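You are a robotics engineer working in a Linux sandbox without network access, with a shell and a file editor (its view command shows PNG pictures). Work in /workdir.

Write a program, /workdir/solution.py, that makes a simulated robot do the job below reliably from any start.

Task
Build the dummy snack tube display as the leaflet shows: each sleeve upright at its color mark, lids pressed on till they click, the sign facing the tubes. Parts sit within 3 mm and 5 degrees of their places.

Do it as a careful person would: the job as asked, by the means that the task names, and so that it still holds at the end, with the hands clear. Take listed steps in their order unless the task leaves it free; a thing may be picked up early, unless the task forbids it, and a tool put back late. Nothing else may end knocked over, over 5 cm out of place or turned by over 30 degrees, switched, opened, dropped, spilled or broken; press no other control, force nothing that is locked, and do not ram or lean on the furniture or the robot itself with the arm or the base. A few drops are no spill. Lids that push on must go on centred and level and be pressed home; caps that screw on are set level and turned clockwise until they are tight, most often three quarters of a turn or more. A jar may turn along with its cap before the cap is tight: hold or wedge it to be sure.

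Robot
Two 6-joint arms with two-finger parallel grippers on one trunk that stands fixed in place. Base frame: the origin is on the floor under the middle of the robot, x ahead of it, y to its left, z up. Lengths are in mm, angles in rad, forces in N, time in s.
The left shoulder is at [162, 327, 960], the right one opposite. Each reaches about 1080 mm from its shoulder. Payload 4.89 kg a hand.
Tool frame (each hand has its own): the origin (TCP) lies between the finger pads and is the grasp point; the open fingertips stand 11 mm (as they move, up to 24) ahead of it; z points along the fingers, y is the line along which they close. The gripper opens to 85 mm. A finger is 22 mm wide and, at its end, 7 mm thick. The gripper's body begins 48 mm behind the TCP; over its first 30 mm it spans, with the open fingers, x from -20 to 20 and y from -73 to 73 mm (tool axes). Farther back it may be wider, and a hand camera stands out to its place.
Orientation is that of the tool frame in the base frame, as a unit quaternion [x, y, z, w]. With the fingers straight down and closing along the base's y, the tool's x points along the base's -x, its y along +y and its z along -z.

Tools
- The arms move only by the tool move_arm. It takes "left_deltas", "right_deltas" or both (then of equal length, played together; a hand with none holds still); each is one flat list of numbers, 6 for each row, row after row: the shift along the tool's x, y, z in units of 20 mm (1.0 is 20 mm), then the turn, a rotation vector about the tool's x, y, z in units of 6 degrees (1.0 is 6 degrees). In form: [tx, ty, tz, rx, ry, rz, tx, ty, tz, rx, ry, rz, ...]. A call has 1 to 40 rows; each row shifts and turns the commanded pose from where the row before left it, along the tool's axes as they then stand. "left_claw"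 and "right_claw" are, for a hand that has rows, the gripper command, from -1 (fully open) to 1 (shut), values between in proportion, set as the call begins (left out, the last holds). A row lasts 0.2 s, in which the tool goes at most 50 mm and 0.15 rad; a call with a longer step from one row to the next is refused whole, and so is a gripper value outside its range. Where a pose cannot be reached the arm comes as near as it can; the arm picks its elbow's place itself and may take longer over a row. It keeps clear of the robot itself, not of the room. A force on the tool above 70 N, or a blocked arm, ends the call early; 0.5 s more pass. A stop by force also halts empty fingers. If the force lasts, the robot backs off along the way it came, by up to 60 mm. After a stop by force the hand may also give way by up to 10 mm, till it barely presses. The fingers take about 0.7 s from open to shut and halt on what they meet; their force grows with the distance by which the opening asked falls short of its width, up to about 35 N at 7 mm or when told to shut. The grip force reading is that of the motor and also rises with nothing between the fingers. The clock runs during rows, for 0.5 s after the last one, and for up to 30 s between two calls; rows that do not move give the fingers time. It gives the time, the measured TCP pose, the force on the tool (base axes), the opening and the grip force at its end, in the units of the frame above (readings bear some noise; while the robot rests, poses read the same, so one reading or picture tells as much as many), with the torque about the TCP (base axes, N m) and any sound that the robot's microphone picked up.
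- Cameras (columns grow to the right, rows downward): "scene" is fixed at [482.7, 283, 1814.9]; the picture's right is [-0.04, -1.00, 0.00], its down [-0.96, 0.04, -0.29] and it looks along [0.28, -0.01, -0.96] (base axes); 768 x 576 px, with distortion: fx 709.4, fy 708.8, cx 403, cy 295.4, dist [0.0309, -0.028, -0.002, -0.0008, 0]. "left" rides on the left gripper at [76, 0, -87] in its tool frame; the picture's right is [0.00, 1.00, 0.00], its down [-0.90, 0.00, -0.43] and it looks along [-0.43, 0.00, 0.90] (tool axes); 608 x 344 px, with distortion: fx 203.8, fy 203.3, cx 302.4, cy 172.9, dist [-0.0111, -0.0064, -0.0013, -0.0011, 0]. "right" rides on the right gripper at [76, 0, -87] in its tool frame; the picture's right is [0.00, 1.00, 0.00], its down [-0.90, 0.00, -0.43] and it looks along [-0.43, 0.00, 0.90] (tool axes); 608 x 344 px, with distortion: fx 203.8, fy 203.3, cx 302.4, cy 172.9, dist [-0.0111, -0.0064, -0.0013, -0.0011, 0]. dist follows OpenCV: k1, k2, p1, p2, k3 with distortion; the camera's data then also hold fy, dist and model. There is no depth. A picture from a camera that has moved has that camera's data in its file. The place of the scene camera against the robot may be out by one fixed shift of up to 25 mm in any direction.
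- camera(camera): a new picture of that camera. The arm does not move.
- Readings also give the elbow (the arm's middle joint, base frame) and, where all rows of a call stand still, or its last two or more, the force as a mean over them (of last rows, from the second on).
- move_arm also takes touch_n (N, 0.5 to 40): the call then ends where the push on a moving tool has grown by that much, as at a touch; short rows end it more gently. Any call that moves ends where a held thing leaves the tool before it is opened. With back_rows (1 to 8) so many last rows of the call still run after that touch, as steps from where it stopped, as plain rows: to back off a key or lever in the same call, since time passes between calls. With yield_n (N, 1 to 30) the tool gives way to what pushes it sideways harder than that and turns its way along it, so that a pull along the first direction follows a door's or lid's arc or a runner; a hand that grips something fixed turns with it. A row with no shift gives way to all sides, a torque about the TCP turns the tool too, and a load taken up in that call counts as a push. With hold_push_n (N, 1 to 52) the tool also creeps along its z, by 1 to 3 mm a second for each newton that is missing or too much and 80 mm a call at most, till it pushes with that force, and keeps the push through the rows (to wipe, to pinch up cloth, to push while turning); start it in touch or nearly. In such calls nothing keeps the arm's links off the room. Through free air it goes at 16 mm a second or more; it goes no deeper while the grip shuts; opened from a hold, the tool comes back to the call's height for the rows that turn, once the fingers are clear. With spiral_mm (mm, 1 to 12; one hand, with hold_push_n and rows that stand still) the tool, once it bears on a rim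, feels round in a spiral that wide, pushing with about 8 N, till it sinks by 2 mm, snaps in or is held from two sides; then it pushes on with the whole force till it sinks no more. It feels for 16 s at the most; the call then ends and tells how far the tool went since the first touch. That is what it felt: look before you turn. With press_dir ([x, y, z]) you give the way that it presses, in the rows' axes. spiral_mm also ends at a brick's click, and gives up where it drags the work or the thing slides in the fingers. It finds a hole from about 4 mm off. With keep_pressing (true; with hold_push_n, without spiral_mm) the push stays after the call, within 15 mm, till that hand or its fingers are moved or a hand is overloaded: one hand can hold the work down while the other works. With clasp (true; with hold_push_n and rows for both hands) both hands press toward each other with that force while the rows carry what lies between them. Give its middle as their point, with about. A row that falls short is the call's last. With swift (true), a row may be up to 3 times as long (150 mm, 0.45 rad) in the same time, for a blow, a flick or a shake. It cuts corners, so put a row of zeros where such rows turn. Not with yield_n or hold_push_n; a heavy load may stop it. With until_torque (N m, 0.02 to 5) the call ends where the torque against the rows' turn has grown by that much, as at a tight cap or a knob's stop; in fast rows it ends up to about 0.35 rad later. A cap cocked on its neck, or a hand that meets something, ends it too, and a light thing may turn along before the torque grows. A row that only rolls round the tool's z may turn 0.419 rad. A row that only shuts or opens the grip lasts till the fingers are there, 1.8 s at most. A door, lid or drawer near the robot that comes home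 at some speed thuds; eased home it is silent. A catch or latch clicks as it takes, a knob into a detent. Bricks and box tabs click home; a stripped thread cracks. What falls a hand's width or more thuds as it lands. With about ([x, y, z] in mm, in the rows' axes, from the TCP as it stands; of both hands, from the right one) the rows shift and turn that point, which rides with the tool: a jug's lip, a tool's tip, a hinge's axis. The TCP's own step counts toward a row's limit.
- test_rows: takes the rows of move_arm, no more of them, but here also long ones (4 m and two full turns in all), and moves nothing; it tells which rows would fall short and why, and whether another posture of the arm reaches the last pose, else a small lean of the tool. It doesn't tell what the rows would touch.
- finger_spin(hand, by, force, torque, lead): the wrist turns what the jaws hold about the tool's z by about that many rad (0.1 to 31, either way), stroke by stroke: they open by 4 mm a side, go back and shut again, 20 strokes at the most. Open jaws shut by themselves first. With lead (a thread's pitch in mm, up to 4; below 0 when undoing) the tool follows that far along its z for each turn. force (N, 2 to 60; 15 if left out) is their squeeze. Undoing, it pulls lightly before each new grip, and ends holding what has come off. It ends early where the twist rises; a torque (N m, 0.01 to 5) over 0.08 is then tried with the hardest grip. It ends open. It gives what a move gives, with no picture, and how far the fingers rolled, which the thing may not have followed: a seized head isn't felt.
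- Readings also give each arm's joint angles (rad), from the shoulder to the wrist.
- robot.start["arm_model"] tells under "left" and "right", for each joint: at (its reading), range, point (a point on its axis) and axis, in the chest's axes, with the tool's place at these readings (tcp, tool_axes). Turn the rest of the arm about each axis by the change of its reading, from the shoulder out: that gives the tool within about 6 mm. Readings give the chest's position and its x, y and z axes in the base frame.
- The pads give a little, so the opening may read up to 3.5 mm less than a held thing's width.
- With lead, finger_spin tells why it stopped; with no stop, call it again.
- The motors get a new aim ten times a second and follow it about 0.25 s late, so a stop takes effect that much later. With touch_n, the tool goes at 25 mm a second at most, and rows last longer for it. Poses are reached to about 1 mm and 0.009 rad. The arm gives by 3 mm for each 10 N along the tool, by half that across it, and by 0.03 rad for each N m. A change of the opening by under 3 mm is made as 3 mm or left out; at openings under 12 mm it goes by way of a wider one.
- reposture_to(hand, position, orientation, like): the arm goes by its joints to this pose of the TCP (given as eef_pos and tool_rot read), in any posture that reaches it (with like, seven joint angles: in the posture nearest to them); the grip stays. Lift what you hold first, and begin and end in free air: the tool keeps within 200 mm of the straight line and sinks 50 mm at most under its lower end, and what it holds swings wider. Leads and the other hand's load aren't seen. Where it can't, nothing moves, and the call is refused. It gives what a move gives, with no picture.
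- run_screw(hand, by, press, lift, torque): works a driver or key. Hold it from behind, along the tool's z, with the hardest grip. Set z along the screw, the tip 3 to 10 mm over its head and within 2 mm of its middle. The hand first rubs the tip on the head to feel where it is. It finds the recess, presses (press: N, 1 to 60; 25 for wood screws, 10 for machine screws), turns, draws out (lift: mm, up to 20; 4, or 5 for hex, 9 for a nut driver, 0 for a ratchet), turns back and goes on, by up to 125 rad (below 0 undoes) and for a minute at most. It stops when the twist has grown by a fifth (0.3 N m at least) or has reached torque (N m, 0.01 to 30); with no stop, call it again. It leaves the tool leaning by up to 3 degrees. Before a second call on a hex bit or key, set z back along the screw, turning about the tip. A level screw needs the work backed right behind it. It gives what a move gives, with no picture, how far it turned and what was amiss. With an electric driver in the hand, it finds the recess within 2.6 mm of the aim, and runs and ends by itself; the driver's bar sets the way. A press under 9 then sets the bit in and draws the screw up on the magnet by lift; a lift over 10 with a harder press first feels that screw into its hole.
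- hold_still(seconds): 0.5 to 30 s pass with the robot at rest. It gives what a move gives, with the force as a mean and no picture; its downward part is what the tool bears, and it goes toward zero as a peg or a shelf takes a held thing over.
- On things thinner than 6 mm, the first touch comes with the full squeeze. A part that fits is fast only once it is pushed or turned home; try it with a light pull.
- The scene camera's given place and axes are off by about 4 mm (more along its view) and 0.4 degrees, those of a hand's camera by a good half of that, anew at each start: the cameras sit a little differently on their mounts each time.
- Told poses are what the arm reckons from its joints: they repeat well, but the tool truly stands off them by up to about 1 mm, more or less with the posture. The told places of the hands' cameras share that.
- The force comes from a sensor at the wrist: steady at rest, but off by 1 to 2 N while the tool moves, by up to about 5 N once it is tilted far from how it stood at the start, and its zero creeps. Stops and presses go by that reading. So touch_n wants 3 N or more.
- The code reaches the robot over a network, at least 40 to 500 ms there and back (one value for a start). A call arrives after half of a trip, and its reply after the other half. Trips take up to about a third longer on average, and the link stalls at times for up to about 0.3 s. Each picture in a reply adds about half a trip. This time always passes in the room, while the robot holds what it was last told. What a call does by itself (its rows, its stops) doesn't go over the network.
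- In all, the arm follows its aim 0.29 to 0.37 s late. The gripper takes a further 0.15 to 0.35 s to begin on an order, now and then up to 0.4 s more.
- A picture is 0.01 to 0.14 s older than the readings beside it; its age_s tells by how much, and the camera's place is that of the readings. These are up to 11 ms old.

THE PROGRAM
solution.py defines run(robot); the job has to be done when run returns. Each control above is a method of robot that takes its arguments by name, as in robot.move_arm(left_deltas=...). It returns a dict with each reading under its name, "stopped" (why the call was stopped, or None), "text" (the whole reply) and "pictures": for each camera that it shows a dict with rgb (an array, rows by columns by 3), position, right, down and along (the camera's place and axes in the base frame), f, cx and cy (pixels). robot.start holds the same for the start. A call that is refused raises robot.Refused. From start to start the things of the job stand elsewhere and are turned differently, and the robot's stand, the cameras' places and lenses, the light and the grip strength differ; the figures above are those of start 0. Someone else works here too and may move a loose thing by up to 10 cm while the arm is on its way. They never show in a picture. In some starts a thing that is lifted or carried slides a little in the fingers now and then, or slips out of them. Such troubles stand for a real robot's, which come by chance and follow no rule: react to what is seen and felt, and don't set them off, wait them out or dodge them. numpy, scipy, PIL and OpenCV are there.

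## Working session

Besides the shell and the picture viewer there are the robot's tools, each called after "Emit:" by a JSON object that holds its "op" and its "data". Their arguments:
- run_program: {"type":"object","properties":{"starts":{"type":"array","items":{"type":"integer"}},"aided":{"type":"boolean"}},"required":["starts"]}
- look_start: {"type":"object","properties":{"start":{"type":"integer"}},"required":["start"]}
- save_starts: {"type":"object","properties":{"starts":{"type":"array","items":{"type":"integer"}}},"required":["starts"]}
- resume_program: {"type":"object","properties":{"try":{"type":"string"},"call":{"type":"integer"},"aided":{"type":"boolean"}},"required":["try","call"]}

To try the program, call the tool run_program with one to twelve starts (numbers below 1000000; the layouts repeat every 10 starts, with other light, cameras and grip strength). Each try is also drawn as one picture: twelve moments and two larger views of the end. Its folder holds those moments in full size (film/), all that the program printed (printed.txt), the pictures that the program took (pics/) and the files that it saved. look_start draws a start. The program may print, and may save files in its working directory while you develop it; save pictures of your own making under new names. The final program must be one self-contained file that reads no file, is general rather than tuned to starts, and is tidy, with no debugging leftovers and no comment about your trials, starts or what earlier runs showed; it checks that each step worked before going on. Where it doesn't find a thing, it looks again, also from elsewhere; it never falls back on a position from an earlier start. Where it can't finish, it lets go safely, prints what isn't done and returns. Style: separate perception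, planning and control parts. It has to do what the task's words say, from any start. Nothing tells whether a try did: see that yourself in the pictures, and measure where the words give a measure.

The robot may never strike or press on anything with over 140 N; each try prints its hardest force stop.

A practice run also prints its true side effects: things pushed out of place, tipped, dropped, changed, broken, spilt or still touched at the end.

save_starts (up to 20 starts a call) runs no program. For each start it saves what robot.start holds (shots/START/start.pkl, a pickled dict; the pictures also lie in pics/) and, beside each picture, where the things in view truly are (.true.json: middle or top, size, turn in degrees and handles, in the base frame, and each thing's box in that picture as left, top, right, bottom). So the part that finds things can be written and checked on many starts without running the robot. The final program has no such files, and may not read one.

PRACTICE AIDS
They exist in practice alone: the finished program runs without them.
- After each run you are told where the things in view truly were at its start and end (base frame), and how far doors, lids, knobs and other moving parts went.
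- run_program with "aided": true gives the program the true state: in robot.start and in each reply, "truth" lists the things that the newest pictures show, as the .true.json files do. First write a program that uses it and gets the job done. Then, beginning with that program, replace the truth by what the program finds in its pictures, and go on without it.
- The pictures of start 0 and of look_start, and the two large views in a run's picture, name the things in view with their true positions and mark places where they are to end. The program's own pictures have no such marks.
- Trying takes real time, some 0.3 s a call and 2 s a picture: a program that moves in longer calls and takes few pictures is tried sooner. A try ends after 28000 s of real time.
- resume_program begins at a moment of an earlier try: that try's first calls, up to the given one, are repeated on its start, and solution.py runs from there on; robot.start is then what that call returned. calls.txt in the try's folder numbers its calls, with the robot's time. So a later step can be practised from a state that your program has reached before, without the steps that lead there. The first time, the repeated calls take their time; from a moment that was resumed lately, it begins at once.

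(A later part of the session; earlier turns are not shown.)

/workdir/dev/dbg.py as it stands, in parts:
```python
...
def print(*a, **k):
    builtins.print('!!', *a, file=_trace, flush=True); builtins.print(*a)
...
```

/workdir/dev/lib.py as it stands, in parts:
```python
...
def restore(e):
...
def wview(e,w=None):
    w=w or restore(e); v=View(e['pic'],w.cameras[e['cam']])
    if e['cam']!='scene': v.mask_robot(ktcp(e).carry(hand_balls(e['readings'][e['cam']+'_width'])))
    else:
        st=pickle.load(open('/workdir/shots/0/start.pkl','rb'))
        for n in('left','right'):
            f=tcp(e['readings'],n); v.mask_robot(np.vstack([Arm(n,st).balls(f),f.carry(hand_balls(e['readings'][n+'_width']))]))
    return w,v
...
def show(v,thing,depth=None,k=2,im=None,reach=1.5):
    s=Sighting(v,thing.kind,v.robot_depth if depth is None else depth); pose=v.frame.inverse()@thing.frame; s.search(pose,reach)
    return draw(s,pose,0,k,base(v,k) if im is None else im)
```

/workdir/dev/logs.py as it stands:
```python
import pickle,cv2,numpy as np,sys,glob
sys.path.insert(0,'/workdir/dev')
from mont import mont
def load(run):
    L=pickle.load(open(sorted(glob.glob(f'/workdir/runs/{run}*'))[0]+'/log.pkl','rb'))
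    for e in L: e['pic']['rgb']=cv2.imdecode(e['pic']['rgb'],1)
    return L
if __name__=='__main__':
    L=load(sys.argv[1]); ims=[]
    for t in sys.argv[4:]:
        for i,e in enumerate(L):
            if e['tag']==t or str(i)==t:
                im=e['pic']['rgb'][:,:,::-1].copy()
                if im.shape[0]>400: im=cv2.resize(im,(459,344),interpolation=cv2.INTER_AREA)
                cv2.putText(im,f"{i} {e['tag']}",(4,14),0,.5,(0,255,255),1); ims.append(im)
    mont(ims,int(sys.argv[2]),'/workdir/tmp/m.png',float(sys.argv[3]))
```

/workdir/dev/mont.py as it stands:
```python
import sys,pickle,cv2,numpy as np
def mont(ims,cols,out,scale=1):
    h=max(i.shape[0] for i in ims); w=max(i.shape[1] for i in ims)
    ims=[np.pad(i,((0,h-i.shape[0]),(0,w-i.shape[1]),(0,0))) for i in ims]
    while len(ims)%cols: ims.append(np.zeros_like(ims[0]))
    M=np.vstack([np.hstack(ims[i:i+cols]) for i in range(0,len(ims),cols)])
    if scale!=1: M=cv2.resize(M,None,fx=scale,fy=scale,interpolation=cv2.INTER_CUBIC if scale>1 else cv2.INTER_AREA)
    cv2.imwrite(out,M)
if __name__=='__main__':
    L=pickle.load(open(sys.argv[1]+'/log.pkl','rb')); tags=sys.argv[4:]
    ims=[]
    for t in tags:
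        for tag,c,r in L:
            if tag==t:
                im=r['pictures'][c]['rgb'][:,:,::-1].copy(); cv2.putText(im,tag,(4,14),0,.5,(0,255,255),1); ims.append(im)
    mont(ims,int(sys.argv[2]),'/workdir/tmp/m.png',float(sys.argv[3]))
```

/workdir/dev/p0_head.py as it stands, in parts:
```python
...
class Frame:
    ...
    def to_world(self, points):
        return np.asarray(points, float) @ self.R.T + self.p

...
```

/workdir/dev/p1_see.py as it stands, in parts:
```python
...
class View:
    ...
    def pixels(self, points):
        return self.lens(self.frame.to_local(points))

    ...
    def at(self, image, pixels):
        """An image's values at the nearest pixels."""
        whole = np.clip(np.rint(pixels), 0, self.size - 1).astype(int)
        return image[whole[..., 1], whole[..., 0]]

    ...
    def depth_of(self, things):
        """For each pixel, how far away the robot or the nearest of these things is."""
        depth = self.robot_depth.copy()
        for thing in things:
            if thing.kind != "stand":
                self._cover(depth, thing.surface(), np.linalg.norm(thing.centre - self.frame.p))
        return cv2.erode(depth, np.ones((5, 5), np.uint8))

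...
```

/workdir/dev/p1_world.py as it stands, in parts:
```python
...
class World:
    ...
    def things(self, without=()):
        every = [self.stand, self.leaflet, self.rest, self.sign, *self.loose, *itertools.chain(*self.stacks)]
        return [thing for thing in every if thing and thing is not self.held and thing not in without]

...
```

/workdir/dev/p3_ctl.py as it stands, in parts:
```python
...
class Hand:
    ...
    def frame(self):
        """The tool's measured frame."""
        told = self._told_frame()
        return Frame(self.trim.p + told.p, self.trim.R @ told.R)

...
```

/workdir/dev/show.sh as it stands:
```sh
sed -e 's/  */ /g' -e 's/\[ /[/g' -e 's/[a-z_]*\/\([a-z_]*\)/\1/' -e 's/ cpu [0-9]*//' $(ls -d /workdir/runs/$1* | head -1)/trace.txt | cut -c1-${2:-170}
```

Emit:
{"op": "run_program", "data": {"starts": [22,23,25,26,27,28,29], "aided": true}}

```text
start 22: the program ran to its end; ended at 561 s after 277 calls; force stops 0; side effects: none; picture: runs/017_start22/film.png
truly, at the start (base frame, mm): display stand middle [820.0, 306.0, 751.0], turned -90.0 degrees; ballast weight middle [956.0, 230.0, 754.0], turned 6.0 degrees; wooden core middle [711.0, 684.0, 781.0], turned 75.0 degrees; green sleeve middle [788.0, 551.0, 783.0], turned -105.0 degrees; ballast weight middle [670.0, 169.0, 754.0], turned -35.0 degrees; wooden core middle [972.0, 438.0, 781.0], turned -61.0 degrees; pink sleeve middle [967.0, 556.0, 783.0], turned -126.0 degrees; ballast weight middle [924.0, 116.0, 754.0], turned 13.0 degrees; wooden core middle [710.0, 445.0, 781.0], turned 36.0 degrees; blue sleeve middle [678.0, 567.0, 783.0], turned 159.0 degrees; display sign middle [772.0, -129.0, 835.0], turned -150.0 degrees; tube lid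 middle [667.0, -6.0, 747.0], turned 3.0 degrees; tube lid middle [771.0, 87.0, 747.0], turned -99.0 degrees; tube lid middle [933.0, -34.0, 747.0], turned 97.0 degrees; sign rest middle [771.0, -126.0, 750.0], turned -60.0 degrees
truly, at the end (base frame, mm): display stand middle [820.0, 306.0, 751.0], turned -90.0 degrees; ballast weight middle [807.0, 393.0, 772.0], turned 4.0 degrees; green sleeve middle [807.0, 393.0, 810.0], turned -136.0 degrees; ballast weight middle [805.0, 219.0, 772.0], turned -35.0 degrees; pink sleeve middle [806.0, 306.0, 810.0], turned -116.0 degrees; ballast weight middle [806.0, 306.0, 772.0], turned 13.0 degrees; blue sleeve middle [805.0, 219.0, 810.0], turned 159.0 degrees; display sign middle [865.0, 306.0, 836.0], turned -90.0 degrees; tube lid middle [805.0, 219.0, 848.0], turned 3.0 degrees; tube lid middle [806.0, 306.0, 848.0], turned -99.0 degrees; tube lid middle [807.0, 393.0, 848.0], turned 67.0 degrees
weight 1: the weight is no longer there
t=561 cpu=48 pics=110

start 23: the program ran to its end; ended at 573 s after 300 calls; force stops 0; side effects: none; picture: runs/017_start23/film.png
truly, at the start (base frame, mm): display stand middle [851.0, 446.0, 751.0], turned -91.0 degrees; ballast weight middle [656.0, 307.0, 754.0], turned 160.0 degrees; wooden core middle [972.0, 466.0, 781.0], turned 116.0 degrees; green sleeve middle [710.0, 441.0, 783.0], turned 141.0 degrees; ballast weight middle [756.0, 173.0, 754.0], turned -173.0 degrees; wooden core middle [973.0, 265.0, 781.0], turned -42.0 degrees; pink sleeve middle [856.0, 688.0, 783.0], turned -175.0 degrees; ballast weight middle [909.0, 168.0, 754.0], turned 94.0 degrees; wooden core middle [986.0, 665.0, 781.0], turned -162.0 degrees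; blue sleeve middle [690.0, 585.0, 783.0], turned -99.0 degrees; display sign middle [796.0, -123.0, 835.0], turned -146.0 degrees; tube lid middle [700.0, 14.0, 747.0], turned -34.0 degrees; tube lid middle [823.0, 87.0, 747.0], turned -166.0 degrees; tube lid middle [998.0, 71.0, 747.0], turned 53.0 degrees
truly, at the end (base frame, mm): display stand middle [851.0, 446.0, 751.0], turned -91.0 degrees; ballast weight middle [836.0, 446.0, 772.0], turned 160.0 degrees; green sleeve middle [839.0, 534.0, 810.0], turned 151.0 degrees; ballast weight middle [839.0, 533.0, 772.0], turned -170.0 degrees; pink sleeve middle [837.0, 446.0, 810.0], turned -174.0 degrees; ballast weight middle [836.0, 359.0, 772.0], turned 94.0 degrees; blue sleeve middle [836.0, 360.0, 810.0], turned -99.0 degrees; display sign middle [895.0, 445.0, 836.0], turned -91.0 degrees; tube lid middle [839.0, 534.0, 848.0], turned -34.0 degrees; tube lid middle [837.0, 446.0, 848.0], turned -165.0 degrees; tube lid middle [836.0, 360.0, 848.0], turned -12.0 degrees
weight 1: stopped in row 3 (left hand): the held thing left the tool; the commanded pose is now the measured one
core 1: the core is not seen in the fingers
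lid 3: the lid is not where it was
lid 3: the lid is not where it was
t=573 cpu=50 pics=121

start 25: the program ran to its end; ended at 584 s after 268 calls; force stops 0; side effects: none; picture: runs/017_start25/film.png
truly, at the start (base frame, mm): display stand middle [824.0, 327.0, 751.0], turned 148.0 degrees; ballast weight middle [671.0, 128.0, 754.0], turned -96.0 degrees; wooden core middle [762.0, 520.0, 781.0], turned 113.0 degrees; green sleeve middle [760.0, 611.0, 783.0], turned 25.0 degrees; ballast weight middle [800.0, 138.0, 754.0], turned -56.0 degrees; wooden core middle [990.0, 556.0, 781.0], turned -38.0 degrees; pink sleeve middle [869.0, 545.0, 783.0], turned -87.0 degrees; ballast weight middle [968.0, 114.0, 754.0], turned -166.0 degrees; wooden core middle [829.0, 688.0, 781.0], turned 178.0 degrees; blue sleeve middle [687.0, 717.0, 783.0], turned -11.0 degrees; display sign middle [825.0, -119.0, 835.0], turned -164.0 degrees; tube lid middle [700.0, -27.0, 747.0], turned -20.0 degrees; tube lid middle [864.0, 47.0, 747.0], turned 97.0 degrees; tube lid middle [973.0, -12.0, 747.0], turned 40.0 degrees
truly, at the end (base frame, mm): display stand middle [824.0, 327.0, 751.0], turned 148.0 degrees; green sleeve middle [906.0, 295.0, 810.0], turned 25.0 degrees; blue sleeve middle [758.0, 385.0, 810.0], turned -10.0 degrees; display sign middle [802.0, 291.0, 836.0], turned 148.0 degrees; tube lid middle [758.0, 385.0, 848.0], turned -20.0 degrees; tube lid middle [832.0, 339.0, 848.0], turned 101.0 degrees; tube lid middle [906.0, 295.0, 848.0], turned 40.0 degrees
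weight 3: the weight is no longer there
t=584 cpu=54 pics=106

start 26: the program ran to its end; ended at 667 s after 350 calls; force stops 0; side effects: tubes sign is still touched; picture: runs/017_start26/film.png
truly, at the start (base frame, mm): display stand middle [811.0, 315.0, 751.0], turned -96.0 degrees; ballast weight middle [741.0, 103.0, 754.0], turned 85.0 degrees; wooden core middle [688.0, 439.0, 781.0], turned 8.0 degrees; green sleeve middle [883.0, 671.0, 783.0], turned 86.0 degrees; ballast weight middle [668.0, 287.0, 754.0], turned -87.0 degrees; wooden core middle [787.0, 562.0, 781.0], turned -103.0 degrees; pink sleeve middle [869.0, 553.0, 783.0], turned 1.0 degrees; ballast weight middle [951.0, 268.0, 754.0], turned -89.0 degrees; wooden core middle [970.0, 517.0, 781.0], turned -147.0 degrees; blue sleeve middle [687.0, 550.0, 783.0], turned -56.0 degrees; display sign middle [775.0, -130.0, 835.0], turned 157.0 degrees; tube lid middle [678.0, -18.0, 747.0], turned 162.0 degrees; tube lid middle [805.0, 21.0, 747.0], turned -95.0 degrees; tube lid middle [913.0, 104.0, 747.0], turned -164.0 degrees; sign rest middle [776.0, -128.0, 750.0], turned -113.0 degrees
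truly, at the end (base frame, mm): display stand middle [811.0, 315.0, 751.0], turned -96.0 degrees; green sleeve middle [806.0, 402.0, 810.0], turned 80.0 degrees; ballast weight middle [798.0, 316.0, 772.0], turned -86.0 degrees; pink sleeve middle [797.0, 316.0, 810.0], turned 1.0 degrees; ballast weight middle [789.0, 230.0, 772.0], turned -89.0 degrees; blue sleeve middle [789.0, 230.0, 810.0], turned -56.0 degrees; display sign middle [854.0, 306.0, 860.0], turned -96.0 degrees; tube lid middle [806.0, 402.0, 848.0], turned 150.0 degrees; tube lid middle [789.0, 230.0, 848.0], turned -95.0 degrees; tube lid middle [797.0, 316.0, 848.0], turned -164.0 degrees; leaflet middle [1139.0, 236.0, 873.0], turned -99.0 degrees; sign rest middle [776.0, -128.0, 750.0], turned -113.0 degrees
core 3: stopped in row 4 (left hand): the held thing left the tool; the commanded pose is now the measured one
lid 3: stopped in row 8 (left hand): the held thing left the tool; the commanded pose is now the measured one
the sign: the sign doesn't find the slot
Traceback (most recent call last):
  File "solution.py", line 1977, in run
    action()
    ~~~~~~^^
  File "solution.py", line 1936, in add_sign
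    self.insert_sign(hand, self.take_sign(hand))
    ~~~~~~~~~~~~~~~~^^^^^^^^^^^^^^^^^^^^^^^^^^^^
  File "solution.py", line 1923, in insert_sign
    raise Trouble("the sign doesn't find the slot")
<run_path>.Trouble: the sign doesn't find the slot

During handling of the above exception, another exception occurred:

Traceback (most recent call last):
  File "solution.py", line 2099, in run
    D.job.run()
    ~~~~~~~~~^^
  File "solution.py", line 1983, in run
    self.recover(trouble)
    ~~~~~~~~~~~~^^^^^^^^^
  File "solution.py", line 1966, in recover
    world.lose(world.held)
    ~~~~~~~~~~^^^^^^^^^^^^
  File "solution.py", line 850, in lose
    self.loose.remove(part)
    ~~~~~~~~~~~~~~~~~^^^^^^
ValueError: list.remove(x): x not in list

t=667 cpu=52 pics=138

start 27: the program ran to its end; ended at 603 s after 269 calls; force stops 0; side effects: none; picture: runs/017_start27/film.png
truly, at the start (base frame, mm): display stand middle [849.0, -453.0, 751.0], turned -98.0 degrees; ballast weight middle [751.0, -673.0, 754.0], turned 38.0 degrees; wooden core middle [608.0, -425.0, 781.0], turned 50.0 degrees; green sleeve middle [1053.0, -161.0, 783.0], turned 81.0 degrees; ballast weight middle [709.0, -306.0, 754.0], turned -92.0 degrees; wooden core middle [789.0, -208.0, 781.0], turned 12.0 degrees; pink sleeve middle [938.0, -234.0, 783.0], turned -98.0 degrees; ballast weight middle [475.0, -781.0, 754.0], turned -132.0 degrees; wooden core middle [1079.0, -256.0, 781.0], turned 105.0 degrees; blue sleeve middle [890.0, -134.0, 783.0], turned -68.0 degrees; display sign middle [510.0, -690.0, 835.0], turned 137.0 degrees; tube lid middle [542.0, -522.0, 747.0], turned -70.0 degrees; tube lid middle [632.0, -603.0, 747.0], turned 138.0 degrees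; tube lid middle [786.0, -767.0, 747.0], turned 162.0 degrees; sign rest middle [512.0, -687.0, 750.0], turned -133.0 degrees
truly, at the end (base frame, mm): display stand middle [849.0, -453.0, 751.0], turned -98.0 degrees; ballast weight middle [823.0, -537.0, 772.0], turned 38.0 degrees; wooden core middle [823.0, -538.0, 808.0], turned 50.0 degrees; green sleeve middle [849.0, -365.0, 810.0], turned 140.0 degrees; ballast weight middle [835.0, -451.0, 772.0], turned -91.0 degrees; wooden core middle [835.0, -451.0, 808.0], turned 12.0 degrees; pink sleeve middle [835.0, -451.0, 810.0], turned -97.0 degrees; ballast weight middle [849.0, -365.0, 772.0], turned -22.0 degrees; wooden core middle [849.0, -365.0, 808.0], turned 166.0 degrees; blue sleeve middle [823.0, -538.0, 810.0], turned -68.0 degrees; display sign middle [899.0, -460.0, 836.0], turned -98.0 degrees; tube lid middle [823.0, -538.0, 848.0], turned -70.0 degrees; tube lid middle [835.0, -451.0, 848.0], turned 138.0 degrees; tube lid middle [849.0, -365.0, 848.0], turned 162.0 degrees; sign rest middle [512.0, -688.0, 750.0], turned -133.0 degrees; mold panel middle [316.0, -911.0, 773.0], turned -45.0 degrees
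t=603 cpu=80 pics=106

start 28: the program ran to its end; ended at 468 s after 260 calls; force stops 0; side effects: tubes sign is still touched; picture: runs/017_start28/film.png
truly, at the start (base frame, mm): display stand middle [752.0, -418.0, 751.0], turned -133.0 degrees; ballast weight middle [657.0, -275.0, 754.0], turned -65.0 degrees; wooden core middle [823.0, -139.0, 781.0], turned 82.0 degrees; green sleeve middle [900.0, -195.0, 783.0], turned -89.0 degrees; ballast weight middle [617.0, -358.0, 754.0], turned -62.0 degrees; wooden core middle [867.0, -456.0, 781.0], turned 143.0 degrees; pink sleeve middle [926.0, -300.0, 783.0], turned 150.0 degrees; ballast weight middle [684.0, -633.0, 754.0], turned -21.0 degrees; wooden core middle [995.0, -360.0, 781.0], turned -9.0 degrees; blue sleeve middle [1014.0, -103.0, 783.0], turned -94.0 degrees; display sign middle [447.0, -695.0, 835.0], turned 126.0 degrees; tube lid middle [468.0, -528.0, 747.0], turned 131.0 degrees; tube lid middle [530.0, -457.0, 747.0], turned 41.0 degrees; tube lid middle [592.0, -703.0, 747.0], turned -92.0 degrees; sign rest middle [449.0, -693.0, 750.0], turned -144.0 degrees
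truly, at the end (base frame, mm): display stand middle [752.0, -418.0, 751.0], turned -133.0 degrees; ballast weight middle [801.0, -345.0, 772.0], turned -65.0 degrees; wooden core middle [683.0, -472.0, 808.0], turned 132.0 degrees; green sleeve middle [801.0, -346.0, 810.0], turned -88.0 degrees; ballast weight middle [742.0, -408.0, 772.0], turned -62.0 degrees; wooden core middle [742.0, -409.0, 808.0], turned 147.0 degrees; pink sleeve middle [742.0, -409.0, 810.0], turned 140.0 degrees; ballast weight middle [682.0, -472.0, 772.0], turned -21.0 degrees; blue sleeve middle [683.0, -471.0, 810.0], turned -93.0 degrees; display sign middle [787.0, -446.0, 872.0], turned -133.0 degrees; tube lid middle [683.0, -471.0, 848.0], turned 138.0 degrees; tube lid middle [742.0, -409.0, 848.0], turned 41.0 degrees; tube lid middle [801.0, -346.0, 848.0], turned -81.0 degrees; leaflet middle [1062.0, -534.0, 873.0], turned -139.0 degrees
core 1: stopped in row 8 (right hand): the held thing left the tool; the commanded pose is now the measured one
the sign: the stand is not where it was
Traceback (most recent call last):
  File "solution.py", line 1977, in run
    action()
    ~~~~~~^^
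  File "solution.py", line 1936, in add_sign
    self.insert_sign(hand, self.take_sign(hand))
    ~~~~~~~~~~~~~~~~^^^^^^^^^^^^^^^^^^^^^^^^^^^^
  File "solution.py", line 1909, in insert_sign
    raise Trouble("the stand is not where it was")
<run_path>.Trouble: the stand is not where it was

During handling of the above exception, another exception occurred:

Traceback (most recent call last):
  File "solution.py", line 2099, in run
    D.job.run()
    ~~~~~~~~~^^
  File "solution.py", line 1983, in run
    self.recover(trouble)
    ~~~~~~~~~~~~^^^^^^^^^
  File "solution.py", line 1966, in recover
    world.lose(world.held)
    ~~~~~~~~~~^^^^^^^^^^^^
  File "solution.py", line 850, in lose
    self.loose.remove(part)
    ~~~~~~~~~~~~~~~~~^^^^^^
ValueError: list.remove(x): x not in list

t=468 cpu=46 pics=103

start 29: the program ran to its end; ended at 594 s after 284 calls; force stops 0; side effects: none; picture: runs/017_start29/film.png
truly, at the start (base frame, mm): display stand middle [845.0, 323.0, 751.0], turned 18.0 degrees; ballast weight middle [762.0, 106.0, 754.0], turned 88.0 degrees; wooden core middle [651.0, 690.0, 781.0], turned 162.0 degrees; green sleeve middle [764.0, 606.0, 783.0], turned 9.0 degrees; ballast weight middle [939.0, 98.0, 754.0], turned -85.0 degrees; wooden core middle [893.0, 515.0, 781.0], turned -138.0 degrees; pink sleeve middle [915.0, 658.0, 783.0], turned -120.0 degrees; ballast weight middle [946.0, -83.0, 754.0], turned 174.0 degrees; wooden core middle [658.0, 463.0, 781.0], turned 4.0 degrees; blue sleeve middle [661.0, 543.0, 783.0], turned 143.0 degrees; display sign middle [768.0, -104.0, 835.0], turned -169.0 degrees; tube lid middle [649.0, -1.0, 747.0], turned -68.0 degrees; tube lid middle [778.0, 1.0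, 747.0], turned 179.0 degrees; tube lid middle [923.0, -2.0, 747.0], turned 171.0 degrees; mold panel middle [818.0, -479.0, 773.0], turned 0.0 degrees; mold panel middle [818.0, -443.0, 773.0], turned 0.0 degrees
truly, at the end (base frame, mm): display stand middle [845.0, 323.0, 751.0], turned 18.0 degrees; ballast weight middle [932.0, 338.0, 772.0], turned 93.0 degrees; green sleeve middle [766.0, 283.0, 810.0], turned 9.0 degrees; ballast weight middle [849.0, 310.0, 772.0], turned -85.0 degrees; pink sleeve middle [850.0, 310.0, 810.0], turned -121.0 degrees; ballast weight middle [766.0, 283.0, 772.0], turned 174.0 degrees; blue sleeve middle [932.0, 338.0, 810.0], turned 143.0 degrees; display sign middle [832.0, 363.0, 836.0], turned 18.0 degrees; tube lid middle [932.0, 338.0, 848.0], turned -68.0 degrees; tube lid middle [850.0, 310.0, 848.0], turned 169.0 degrees; tube lid middle [766.0, 283.0, 848.0], turned -179.0 degrees
weight 1: the weight is no longer there
t=594 cpu=50 pics=113
```

```bash
cd /workdir/dev; for s in 22 23 25 26 27 28 29; do echo "== $s"; sh show.sh 017_start$s 150 | grep -E '^!! [a-z]|SLID|TILTED|NONE|heard: thud|False|touch=13' | uniq | head -24; done
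```

```text
== 22
 measure weight [957.1 229.3 754.6] False e0.8 err[-2.9 -57.7 0.6] tilt 0
!! weight 1: the weight is no longer there
== 23
!! weight 1: stopped in row 3 (left hand): the held thing left the tool; the commanded pose is now the measured one
 measure_held SLID [0.6 0. 3. ] 0.8 err[-1.1 -1.3 0.4] tilt 0
 TILTED wooden core [850. 437. 824.] 29
 measure_held NONE
!! core 1: the core is not seen in the fingers
 measure_held SLID [-7.7 0.4 -2.1] 5.8 err[-0.3 -0.3 -1.6] tilt 6
!! lid 3: the lid is not where it was
 measure_sign False [895.8 443.7 834.6] yaw -90.9 tilt 0.1 err[0.8 -1.3 -1.4] tilt 1
== 25
 measure weight [669.4 127.2 755.1] False e0.8 err[-19.6 81.2 1.1] tilt 0
!! weight 3: the weight is no longer there
 measure_sign False [799.5 287.3 836. ] yaw 147.9 tilt 0.3 err[-2.5 -3.7 0. ] tilt 3
== 26
!! core 3: stopped in row 4 (left hand): the held thing left the tool; the commanded pose is now the measured one
!! lid 3: stopped in row 8 (left hand): the held thing left the tool; the commanded pose is now the measured one
!! the sign: the sign doesn't find the slot
== 27
== 28
!! core 1: stopped in row 8 (right hand): the held thing left the tool; the commanded pose is now the measured one
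 measure_stand False [752.4 -417.6 741.1] -132.90 err[0.4 0.4 1.6] tilt 0
!! the sign: the stand is not where it was
== 29
 measure weight [762.4 105.1 754.7] False e0.8 err[43.4 31.1 0.7] tilt 0
!! weight 1: the weight is no longer there
```

```bash
cd /workdir/dev; sh show.sh 017_start26 170 | sed -n '/: the sign/,$p' | grep -v -E 'Traceback|File|^ *#' | head -50;  sh show.sh 017_start28 170 | sed -n '/: the sign/,$p' | grep -E 'measure|true|\.' | head -24 | tail -12
```

```text
--- step 18 call 253: the sign
 . 534.4 look_at l n17 p[773.6 -55.3 1016. ] e[-1.8 -0.2 0.8] r[-6 -5 -2] F[-0.6 0.5 0.1] T[-8 -11 1] w0.0 
 true sign [775. -130. 835.] in slot [446.1 -37.7 88.2] yaw 157.0 tilt 2 [745.0, 925.0]
 . 536.7 look_at l n4 p[787.7 -55.7 1014.9] e[-0.3 0.5 -0.2] r[-2 -6 0] F[-0.8 0. 0.1] T[-4 -15 3] w0.0 
 true sign [775. -130. 835.] in slot [446.1 -37.7 88.2] yaw 157.0 tilt 2 [745.0, 925.0]
 measure_sign True [774.4 -131. 834.3] yaw 157.6 tilt 1.9 err[-0.6 -1. -0.7] tilt 2
 . 542.1 take_sign l n14 open=40 p[708.7 -108.5 966.5] e[0.6 -0. 0.1] r[-5 -1 -8] F[0.4 0.1 0.6] T[0 3 2] w40.1 
 true sign [775. -130. 835.] in slot [446.1 -37.7 88.2] yaw 157.0 tilt 2 [745.0, 925.0]
 measure_sign True [774.7 -130.7 835. ] yaw 157.4 tilt 1.7 err[-0.3 -0.7 -0. ] tilt 2
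 . 545.8 take_sign l n4 touch=6 p[709.2 -105.9 917.7] e[-0.1 0.3 0.5] r[-2 -7 -6] F[0.1 -0.2 0.9] T[4 1 2] w40.1 
 true sign [775. -130. 835.] in slot [446.1 -37.7 88.2] yaw 157.0 tilt 2 [745.0, 925.0]
 . 547.6 take_sign l n2 p[708.9 -106.9 917.4] e[-0.4 -0.7 0.2] r[-1 -5 -5] F[0.5 -0.1 0.7] T[2 6 3] w40.1 
 . 549.8 take_sign l n3 open=0 p[709. -106.7 916.5] e[-0.3 -0.5 -0.7] r[1 -5 -3] F[0.1 0.3 0.7] T[8 -6 5] w2.9 
 true sign [775. -131. 835.] in slot [447.1 -37.6 88.2] yaw 157.0 tilt 2 [745.0, 925.0]
 . 552.6 carry l n4 p[709.5 -106.7 941.2] e[0.5 0.2 -0.3] r[-1 -2 -6] F[0.3 -0.2 0.1] T[7 10 0] w2.9 
 . 558.0 carry l n22 p[849.2 231.5 948.3] e[0.4 0.1 -0.5] r[1 3 -4] F[-0.1 -0.3 -0.3] T[-1 -2 2] w2.9 
 true sign [858. 304. 868.] in slot [6. 2. 121.2] yaw -96.0 tilt 1 [776.0, 960.0]
 measure_stand True [811. 314.6 741.2] -95.63 err[0. -0.4 1.7] tilt 0
 . 560.4 insert_sign l n4 p[849.5 232. 940.7] e[-0. -0.5 0.2] r[-1 1 -6] F[0.1 0.6 0.1] T[-13 3 3] w2.9 
 true sign [857. 305. 860.] in slot [5. 0.6 112.8] yaw -96.0 tilt 1 [768.0, 952.0]
 measure_stand True [811.1 314.2 741.4] -95.62 err[0.1 -0.8 1.9] tilt 0
 . 563.3 insert_sign l n10 touch=3 p[849.6 232. 936.1] e[0. 0.2 5.5] r[-1 1 -3] F[-0.1 -0.2 1.5] T[-1 -2 3] w2.9 TOUCH 
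 . 565.1 insert_sign l n4 p[849.7 231.8 940.3] e[0.1 -0.2 -0.4] r[-1 1 -3] F[-0.3 0.4 -0.3] T[-12 -4 -1] w2.9 
 true sign [857. 305. 859.] in slot [4.7 0.6 111.6] yaw -96.0 tilt 1 [767.0, 952.0]
 measure_stand True [811.2 314.5 741.6] -95.62 err[0.2 -0.5 2.1] tilt 0
 . 567.2 insert_sign l n3 p[850. 233.1 941.3] e[-0.2 0.7 0.4] r[-1 1 -2] F[0.3 0.2 -0.3] T[-8 5 2] w2.9 
 true sign [858. 306. 861.] in slot [3.8 1.4 113.4] yaw -96.0 tilt 1 [768.0, 953.0]
 measure_stand True [810.9 314.5 741.7] -95.64 err[-0.1 -0.5 2.2] tilt 0
 . 569.3 insert_sign l n3 p[849.4 232.2 941. ] e[-0.5 -0.2 -0. ] r[0 1 -2] F[-0.3 0.3 -0.1] T[-8 -2 0] w2.9 
 true sign [857. 305. 860.] in slot [4.9 0.8 112.3] yaw -96.0 tilt 1 [768.0, 953.0]
 measure_stand True [811.1 314.7 741.8] -95.63 err[0.1 -0.3 2.3] tilt 0
 . 571.4 insert_sign l n3 p[850.6 232. 940.8] e[0.5 -0.6 -0.3] r[0 1 -2] F[-0.2 0. 0.2] T[-5 -3 0] w2.9 
 true sign [858. 305. 860.] in slot [5.1 1.6 112.2] yaw -96.0 tilt 1 [768.0, 952.0]
 measure_stand True [811.2 314.5 741.9] -95.60 err[0.2 -0.5 2.4] tilt 0
 . 573.4 insert_sign l n3 p[849.9 233. 940.7] e[-0.3 0.5 -0.4] r[-1 0 -1] F[-0.1 0.1 -0.2] T[-3 0 0] w2.9 
 . 576.0 insert_sign l n10 touch=3 p[849.9 233.2 936. ] e[-0.3 0.7 4.9] r[-2 -1 -2] F[0.3 0.2 1.1] T[-6 3 2] w2.9 TOUCH 
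 . 577.8 insert_sign l n4 p[849.9 233. 941.2] e[0. -0.2 0.1] r[-1 0 -1] F[-0.3 0.4 -0.4] T[-11 -3 0] w2.9 
 true sign [858. 306. 860.] in slot [3.9 1.4 112.1] yaw -96.0 tilt 1 [768.0, 953.0]
 measure_stand True [811.1 314.8 741.9] -95.64 err[0.1 -0.2 2.4] tilt 0
 . 579.9 insert_sign l n3 p[849.9 232.3 940.6] e[0.8 -0.5 -0.6] r[0 1 -1] F[0.2 0.3 -0.2] T[-9 2 0] w2.9 
 true sign [857. 305. 860.] in slot [5.2 0.6 112.1] yaw -96.0 tilt 1 [768.0, 952.0]
 measure_stand True [811. 314.6 741.9] -95.59 err[0. -0.4 2.4] tilt 0
 . 582.0 insert_sign l n3 p[848.9 232.2 941.6] e[-0.3 -0.4 0.4] r[0 0 -1] F[0. 0.4 -0.4] T[-10 2 0] w2.9 
 true sign [857. 305. 861.] in slot [5.1 0.6 113.1] yaw -96.0 tilt 1 [769.0, 953.0]
 measure_stand True [811. 314.5 742. ] -95.62 err[0. -0.5 2.5] tilt 0
 . 584.0 insert_sign l n3 p[848.9 233.1 941.5] e[-0.2 0.6 0.3] r[0 1 -1] F[0. -0.1 -0.5] T[-3 -1 1] w2.9 
 true sign [857. 306. 861.] in slot [4. 0.5 113. ] yaw -96.0 tilt 1 [768.0, 953.0]
 measure_stand True [810.9 314.2 742.1] -95.60 err[-0.1 -0.8 2.6] tilt 0
 . 586.9 insert_sign l n10 touch=3 p[848.9 232.8 935.8] e[0.1 -0.1 4.4] r[0 0 -1] F[0. 0.1 1.2] T[-5 1 1] w2.9 TOUCH 
 . 588.6 insert_sign l n4 p[848.9 233.1 941.7] e[0. 0.3 0.4] r[0 0 -1] F[-0.1 0. -0.6] T[-3 -1 -1] w2.9 
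 true sign [447. -695. 835.] in slot [411.1 -80.9 87.9] yaw 126.0 tilt 2 [745.0, 925.0]
 . 460.4 carry r n4 p[484.8 -754. 941.8] e[-0.1 0. -0.4] r[0 -2 3] F[0.6 -0.1 -1.8] T[-2 6 0] w2.7 
 . 467.6 carry r n32 p[839.5 -390.2 947.5] e[-0.4 0.8 -1.6] r[4 -3 3] F[0.2 -0.2 -0.9] T[5 -2 -1] w2.7 
 true sign [787. -446. 872.] in slot [-2.7 -1.3 124.9] yaw -133.0 tilt 5 [774.0, 970.0]
 measure_stand False [752.4 -417.6 741.1] -132.90 err[0.4 0.4 1.6] tilt 0
 File "solution.py", line 1977, in run
 File "solution.py", line 1936, in add_sign
 self.insert_sign(hand, self.take_sign(hand))
 File "solution.py", line 1909, in insert_sign
<run_path>.Trouble: the stand is not where it was
 File "solution.py", line 2099, in run
 D.job.run()
```

```bash
cd /workdir/dev; sh show.sh 017_start23 150 | grep -B9 -A12 'TILTED' | head -40; for s in 23 26 28; do sh show.sh 017_start$s 130 | grep -B3 -E '^ \..*left the tool' | grep -E '^ \.'; done; sh show.sh 017_start23 150 | grep -B8 -A3 'lid 3: the lid is not' | head -40
```

```text
 . 161.1 take l n4 touch=8 p[970.7 466. 812.7] e[0.1 -0.1 -0.2] r[1 4 2] F[-0.6 0.7 0.8] w72.0 
 # 35 left take
 measure core [971.5 465.3 780.7] True e0.7 err[-0.5 -0.7 -0.3] tilt 0
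 . 163.3 take l n3 open=28 p[970.7 466. 812.8] e[-0.1 0.3 0.1] r[1 -1 2] F[-0.2 0.7 1. ] w47.2 
 # 36 left take
 measure core [971.7 465.2 780.7] True e0.7 err[-0.3 -0.8 -1.3] tilt 0
 . 165.1 carry l n3 p[971.2 465.6 832.5] e[0.2 -0.3 0. ] r[-2 1 1] F[-0.1 0.1 -0.7] w46.8 
 . 168.0 carry l n11 p[835.5 446.5 871. ] e[0.3 -0.1 0.4] r[-2 -6 2] F[2.8 0.1 0.4] w46.8 
 # 37 left line_up
 TILTED wooden core [850. 437. 824.] 29
 measure_held NONE
!! core 1: the core is not seen in the fingers
 . 170.4 recover l n3 open=61 p[834.8 446.8 870.9] e[-0.2 0. -0.4] r[0 2 2] F[0.1 0.6 0.2] w61.2 
 . 172.4 back_off l n6 p[825.5 454.5 929. ] e[0.1 -0.3 -1. ] r[0 2 2] F[0. 0.7 -0.2] w61.2 
 # 38 left recover
 . 178.0 park l n22 open=85 p[373.8 635.1 1100. ] e[0.1 0.5 -0.1] r[4 3 -1] F[-0.7 0.4 0. ] w85.2 
 # 39 scene search
--- step 6 call 94: core 1
== core [879.4 415.4 803.7] lean [110. -0.] to 110 cost 1
 . 183.9 take l n21 open=72 p[878.7 415.3 891.1] e[-0.7 -0. 0.1] r[-6 0 -6] F[-0.6 0.4 -0.2] w72.5 
 # 40 left take
 . 187.4 take l n4 touch=8 p[879.7 415.5 836.6] e[0.3 -0. 0.6] r[-2 -1 -2] F[-0.5 0.6 0.7] w72.5 
 . 426.1 press_lid l n6 hold=30 yield=1.5 p[834.8 358.6 878.9] e[-0.3 0.3 -1.6] r[1 -2 2] F[-2.9 1.2 28.8] w0.0 ['heard: snap']
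 . 428.1 press_lid l n6 hold=1.5 yield=1.5 p[834.1 359. 879.5] e[-1. 0.7 -1. ] r[-3 10 2] F[-0.7 0.3 1. ] w0.0 
 . 429.9 press_lid l n5 p[833.7 358.8 914.7] e[-0.4 -0.2 0.2] r[2 -2 0] F[-0.6 0.4 0.1] w0.0 
 # 92 left press_lid
--- step 16 call 232: lid 3
== lid [698.4 13.7 746.7] lean [90. -0.] to 90 cost 7
 . 434.7 take l n14 open=83 p[698.1 14. 865.7] e[-0.3 0.3 -1.8] r[1 -2 -8] F[-0.6 0.9 0.7] w83.5 
 # 93 left take
!! lid 3: the lid is not where it was
--- step 17 call 234: lid 3
 . 441.4 park l n28 open=85 p[373.1 633.6 1100.3] e[-0.6 -1.1 0.2] r[3 -6 0] F[-0.4 0. 0.6] w83.5 
 # 94 scene search
== lid [697.9 13.6 746.7] lean [90. -0.] to 90 cost 7
 . 449.2 take l n28 open=83 p[697.8 12.7 867.9] e[-0.1 -0.9 0.4] r[4 -2 -6] F[-1. 0.5 0.9] w83.5 
 # 95 left take
!! lid 3: the lid is not where it was
--- step 18 call 238: lid 3
 . 455.8 park l n28 open=85 p[373.4 634.7 1099.8] e[-0.3 0.1 -0.3] r[4 -4 2] F[-0.9 0.2 0.8] w83.5 
 # 96 scene search
```

```bash
cd /workdir/dev; for s in 23 26 28; do sh show.sh 017_start$s 120 | grep -B3 -A2 -E '^ \..*stopped in row' | grep -E '^ \.|^=='; done;  sh show.sh 017_start23 150 | grep -A22 'step 18' | head -30; python3 logs.py 017_start23 2 0.9 36 37 38 93 95 97
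```

```text
 . 62.4 take l n3 open=0 p[654.6 306.5 775.6] e[-0.1 0. 0. ] r[2 -4 -1] F[0.2 0.2 0.1] w22.1 
 . 64.4 carry l n3 p[654.8 307. 796.1] e[0.2 0.6 0.5] r[2 -4 -1] F[-0.6 0.3 -0.4] w0.0 stopped in row 3 (left hand): the
 . 66.1 recover l n3 open=14 p[654.8 307. 796. ] e[0. 0. -0.1] r[2 -4 -1] F[-0.5 0.2 -0.3] w13.9 
 . 219.7 carry l n3 p[786.7 562.4 834.1] e[-0.2 -0.1 0.4] r[2 -1 -1] F[-0.5 0.4 -0.5] w47.1 
 . 221.3 carry l n26 p[820.6 508.9 855.9] e[32.3 279.7 -16.1] r[2 2 -1008] F[0.2 0.5 0.3] w27.9 stopped in row 4 (left h
 . 223.3 recover l n3 open=42 p[820.6 509. 855.9] e[0. 0.1 0. ] r[0 0 0] F[0.2 0.5 0.2] w42.0 
 . 467.0 carry l n3 p[677.6 -18.4 781.7] e[-0.1 0. -0.1] r[1 3 0] F[-0.3 0.3 -0.4] w58.0 
 . 469.3 carry l n27 p[705.3 108.6 850.2] e[-100.6 -292.4 -36.7] r[-10 2 -232] F[-0.1 -0.2 0.1] w51.7 stopped in row 8 (
 . 471.6 recover l n3 open=66 p[705.5 108.9 850.3] e[0.2 0.3 0.1] r[3 -1 0] F[-0.2 -0.5 -0.1] w65.5 
 . 137.3 carry r n3 p[866.3 -456.1 833.9] e[-0.3 0. -0.2] r[0 2 1] F[0. 0.2 -1.8] w47.3 
 . 139.4 carry r n11 p[776.8 -423.5 876.4] e[34.5 -14.5 4.6] r[-1 -4 -6] F[0.4 0. 0.1] w28.1 stopped in row 8 (right han
 . 141.1 recover r n3 open=42 p[776.6 -423.5 876.6] e[-0.2 0. 0.2] r[-1 -4 -6] F[0.1 -0.1 0. ] w42.0 
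--- step 18 call 238: lid 3
 . 455.8 park l n28 open=85 p[373.4 634.7 1099.8] e[-0.3 0.1 -0.3] r[4 -4 2] F[-0.9 0.2 0.8] w83.5 
 # 96 scene search
== lid [697.9 13.6 746.7] lean [90. -0.] to 90 cost 7
 . 463.6 take l n28 open=83 p[697.7 13.7 867.8] e[-0.2 0.1 0.4] r[1 -7 -6] F[-0.7 0.7 0.8] w83.5 
 # 97 left take
 . 469.2 take l n7 touch=8 p[698.5 14. 760.5] e[0.2 0.6 -0.3] r[1 -7 -5] F[-0.7 0.5 0.5] w83.5 
 # 98 left take
 measure lid [698.8 13.6 746.7] True e0.6 err[-1.2 -0.4 -0.3] tilt 0
 . 472.1 take l n3 open=52 p[698.4 14. 760.5] e[-0.1 0. 0. ] r[1 -5 -5] F[-0.6 0.5 0.7] w58.0 
 # 99 left take
 measure lid [698.5 13.8 746.7] True e0.6 err[-0.5 -0.2 -1.3] tilt 0
 . 475.1 carry l n3 p[698.5 14.1 780.3] e[0. 0.1 -0.2] r[1 -5 -4] F[-0.5 0.1 0.2] w58.0 
 . 482.3 carry l n32 p[838.1 533.3 887.5] e[-0.6 -0.1 1.5] r[6 -4 6] F[-0.6 -0.2 0.5] w58.0 
 # 100 left line_up
 measure_held same err[-0. -0. -0.9] tilt 0
 measure_stand True [849.6 445. 739.8] -91.09 err[-1.4 -1. 0.3] tilt 0
 . 484.1 line_up l n4 p[838.2 533.9 878.9] e[-0.2 0.3 1. ] r[5 -3 4] F[-0.8 0.3 1.5] w58.0 
 # 101 left line_up
 measure_held same err[-0.6 -0.3 -0.4] tilt 0
 measure_stand True [849.6 444.9 739.7] -91.10 err[-1.4 -1.1 0.2] tilt 0
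 . 486.4 insert l n7 touch=5 p[838.7 533.7 861.9] e[0.4 0.2 3.7] r[4 -3 3] F[-0.9 0.3 2.1] w58.0 TOUCH 
 . 488.2 release l n3 open=71 p[838.7 533.7 861.9] e[0. 0. 0.] r[4 -3 3] F[-0.9 0.4 1. ] w71.2 
```

View /workdir/tmp/m.png

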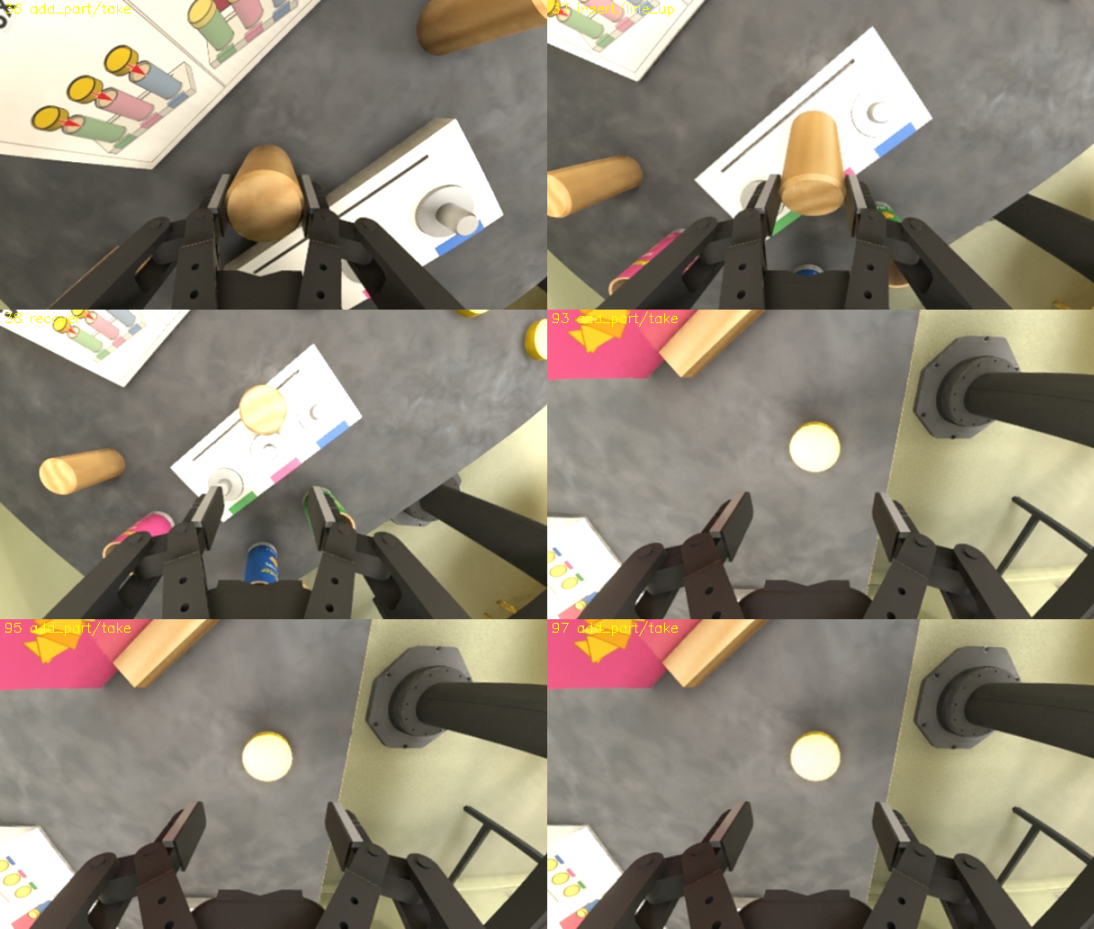

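```bash
cd /workdir/dev
cat > /tmp/a.py <<'E'
exec(open('/workdir/dev/lib.py').read())
L=load('017_start23'); e=L[93]; w,v=wview(e); p=[t for t in w.loose if t.kind=='lid'][0]
print(v.at(v.rgb,v.pixels(p.frame.to_world([[0,0,14.5],[20,0,14.5],[0,20,14.5],[0,-20,14.5],[0,45,0]]))))
ims=[]
for run,idx in (('017_start23',None),('017_start25',None),('017_start28',None)):
    L=load(run); n=len(L)
    for i in ([n-3,n-2] if run!='017_start28' else [n-1]):
        e=L[i]; w,v=wview(L[i],restore(L[-1]))
        t=w.sign if run!='017_start28' else w.stand
        ims.append(show(v,t,v.depth_of(w.things([t])),k=1))
mont(ims,2,'/workdir/tmp/m.png',1.0)
E
python3 /tmp/a.py; for s in 22 23 25 27 29; do grep -c 'n10 touch=3' ../runs/017_start$s/trace.txt; grep 'true sign' ../runs/017_start$s/trace.txt | tail -1; done
```

```text
[[255.   255.   248.41]
 [254.97 254.97 254.97]
 [255.   255.   246.  ]
 [255.   255.   221.82]
 [157.92 151.03 139.64]]
1
   true sign [865. 306. 836.] in slot [-0.2 -1.9 89.5] yaw -90.0 tilt 1 [746.0, 926.0]
1
   true sign [895. 445. 836.] in slot [-1.1 -0.8 89.7] yaw -91.0 tilt 1 [746.0, 926.0]
1
   true sign [802. 291. 836.] in slot [-0.1 -4.7 88.7] yaw 148.0 tilt 3 [746.0, 926.0]
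1
   true sign [ 899. -460.  836.] in slot [-1.2  4.9 88.1] yaw -98.0 tilt 3 [746.0, 926.0]
1
   true sign [832. 363. 836.] in slot [ 0.5 -4.3 88.9] yaw 18.0 tilt 3 [746.0, 926.0]
```

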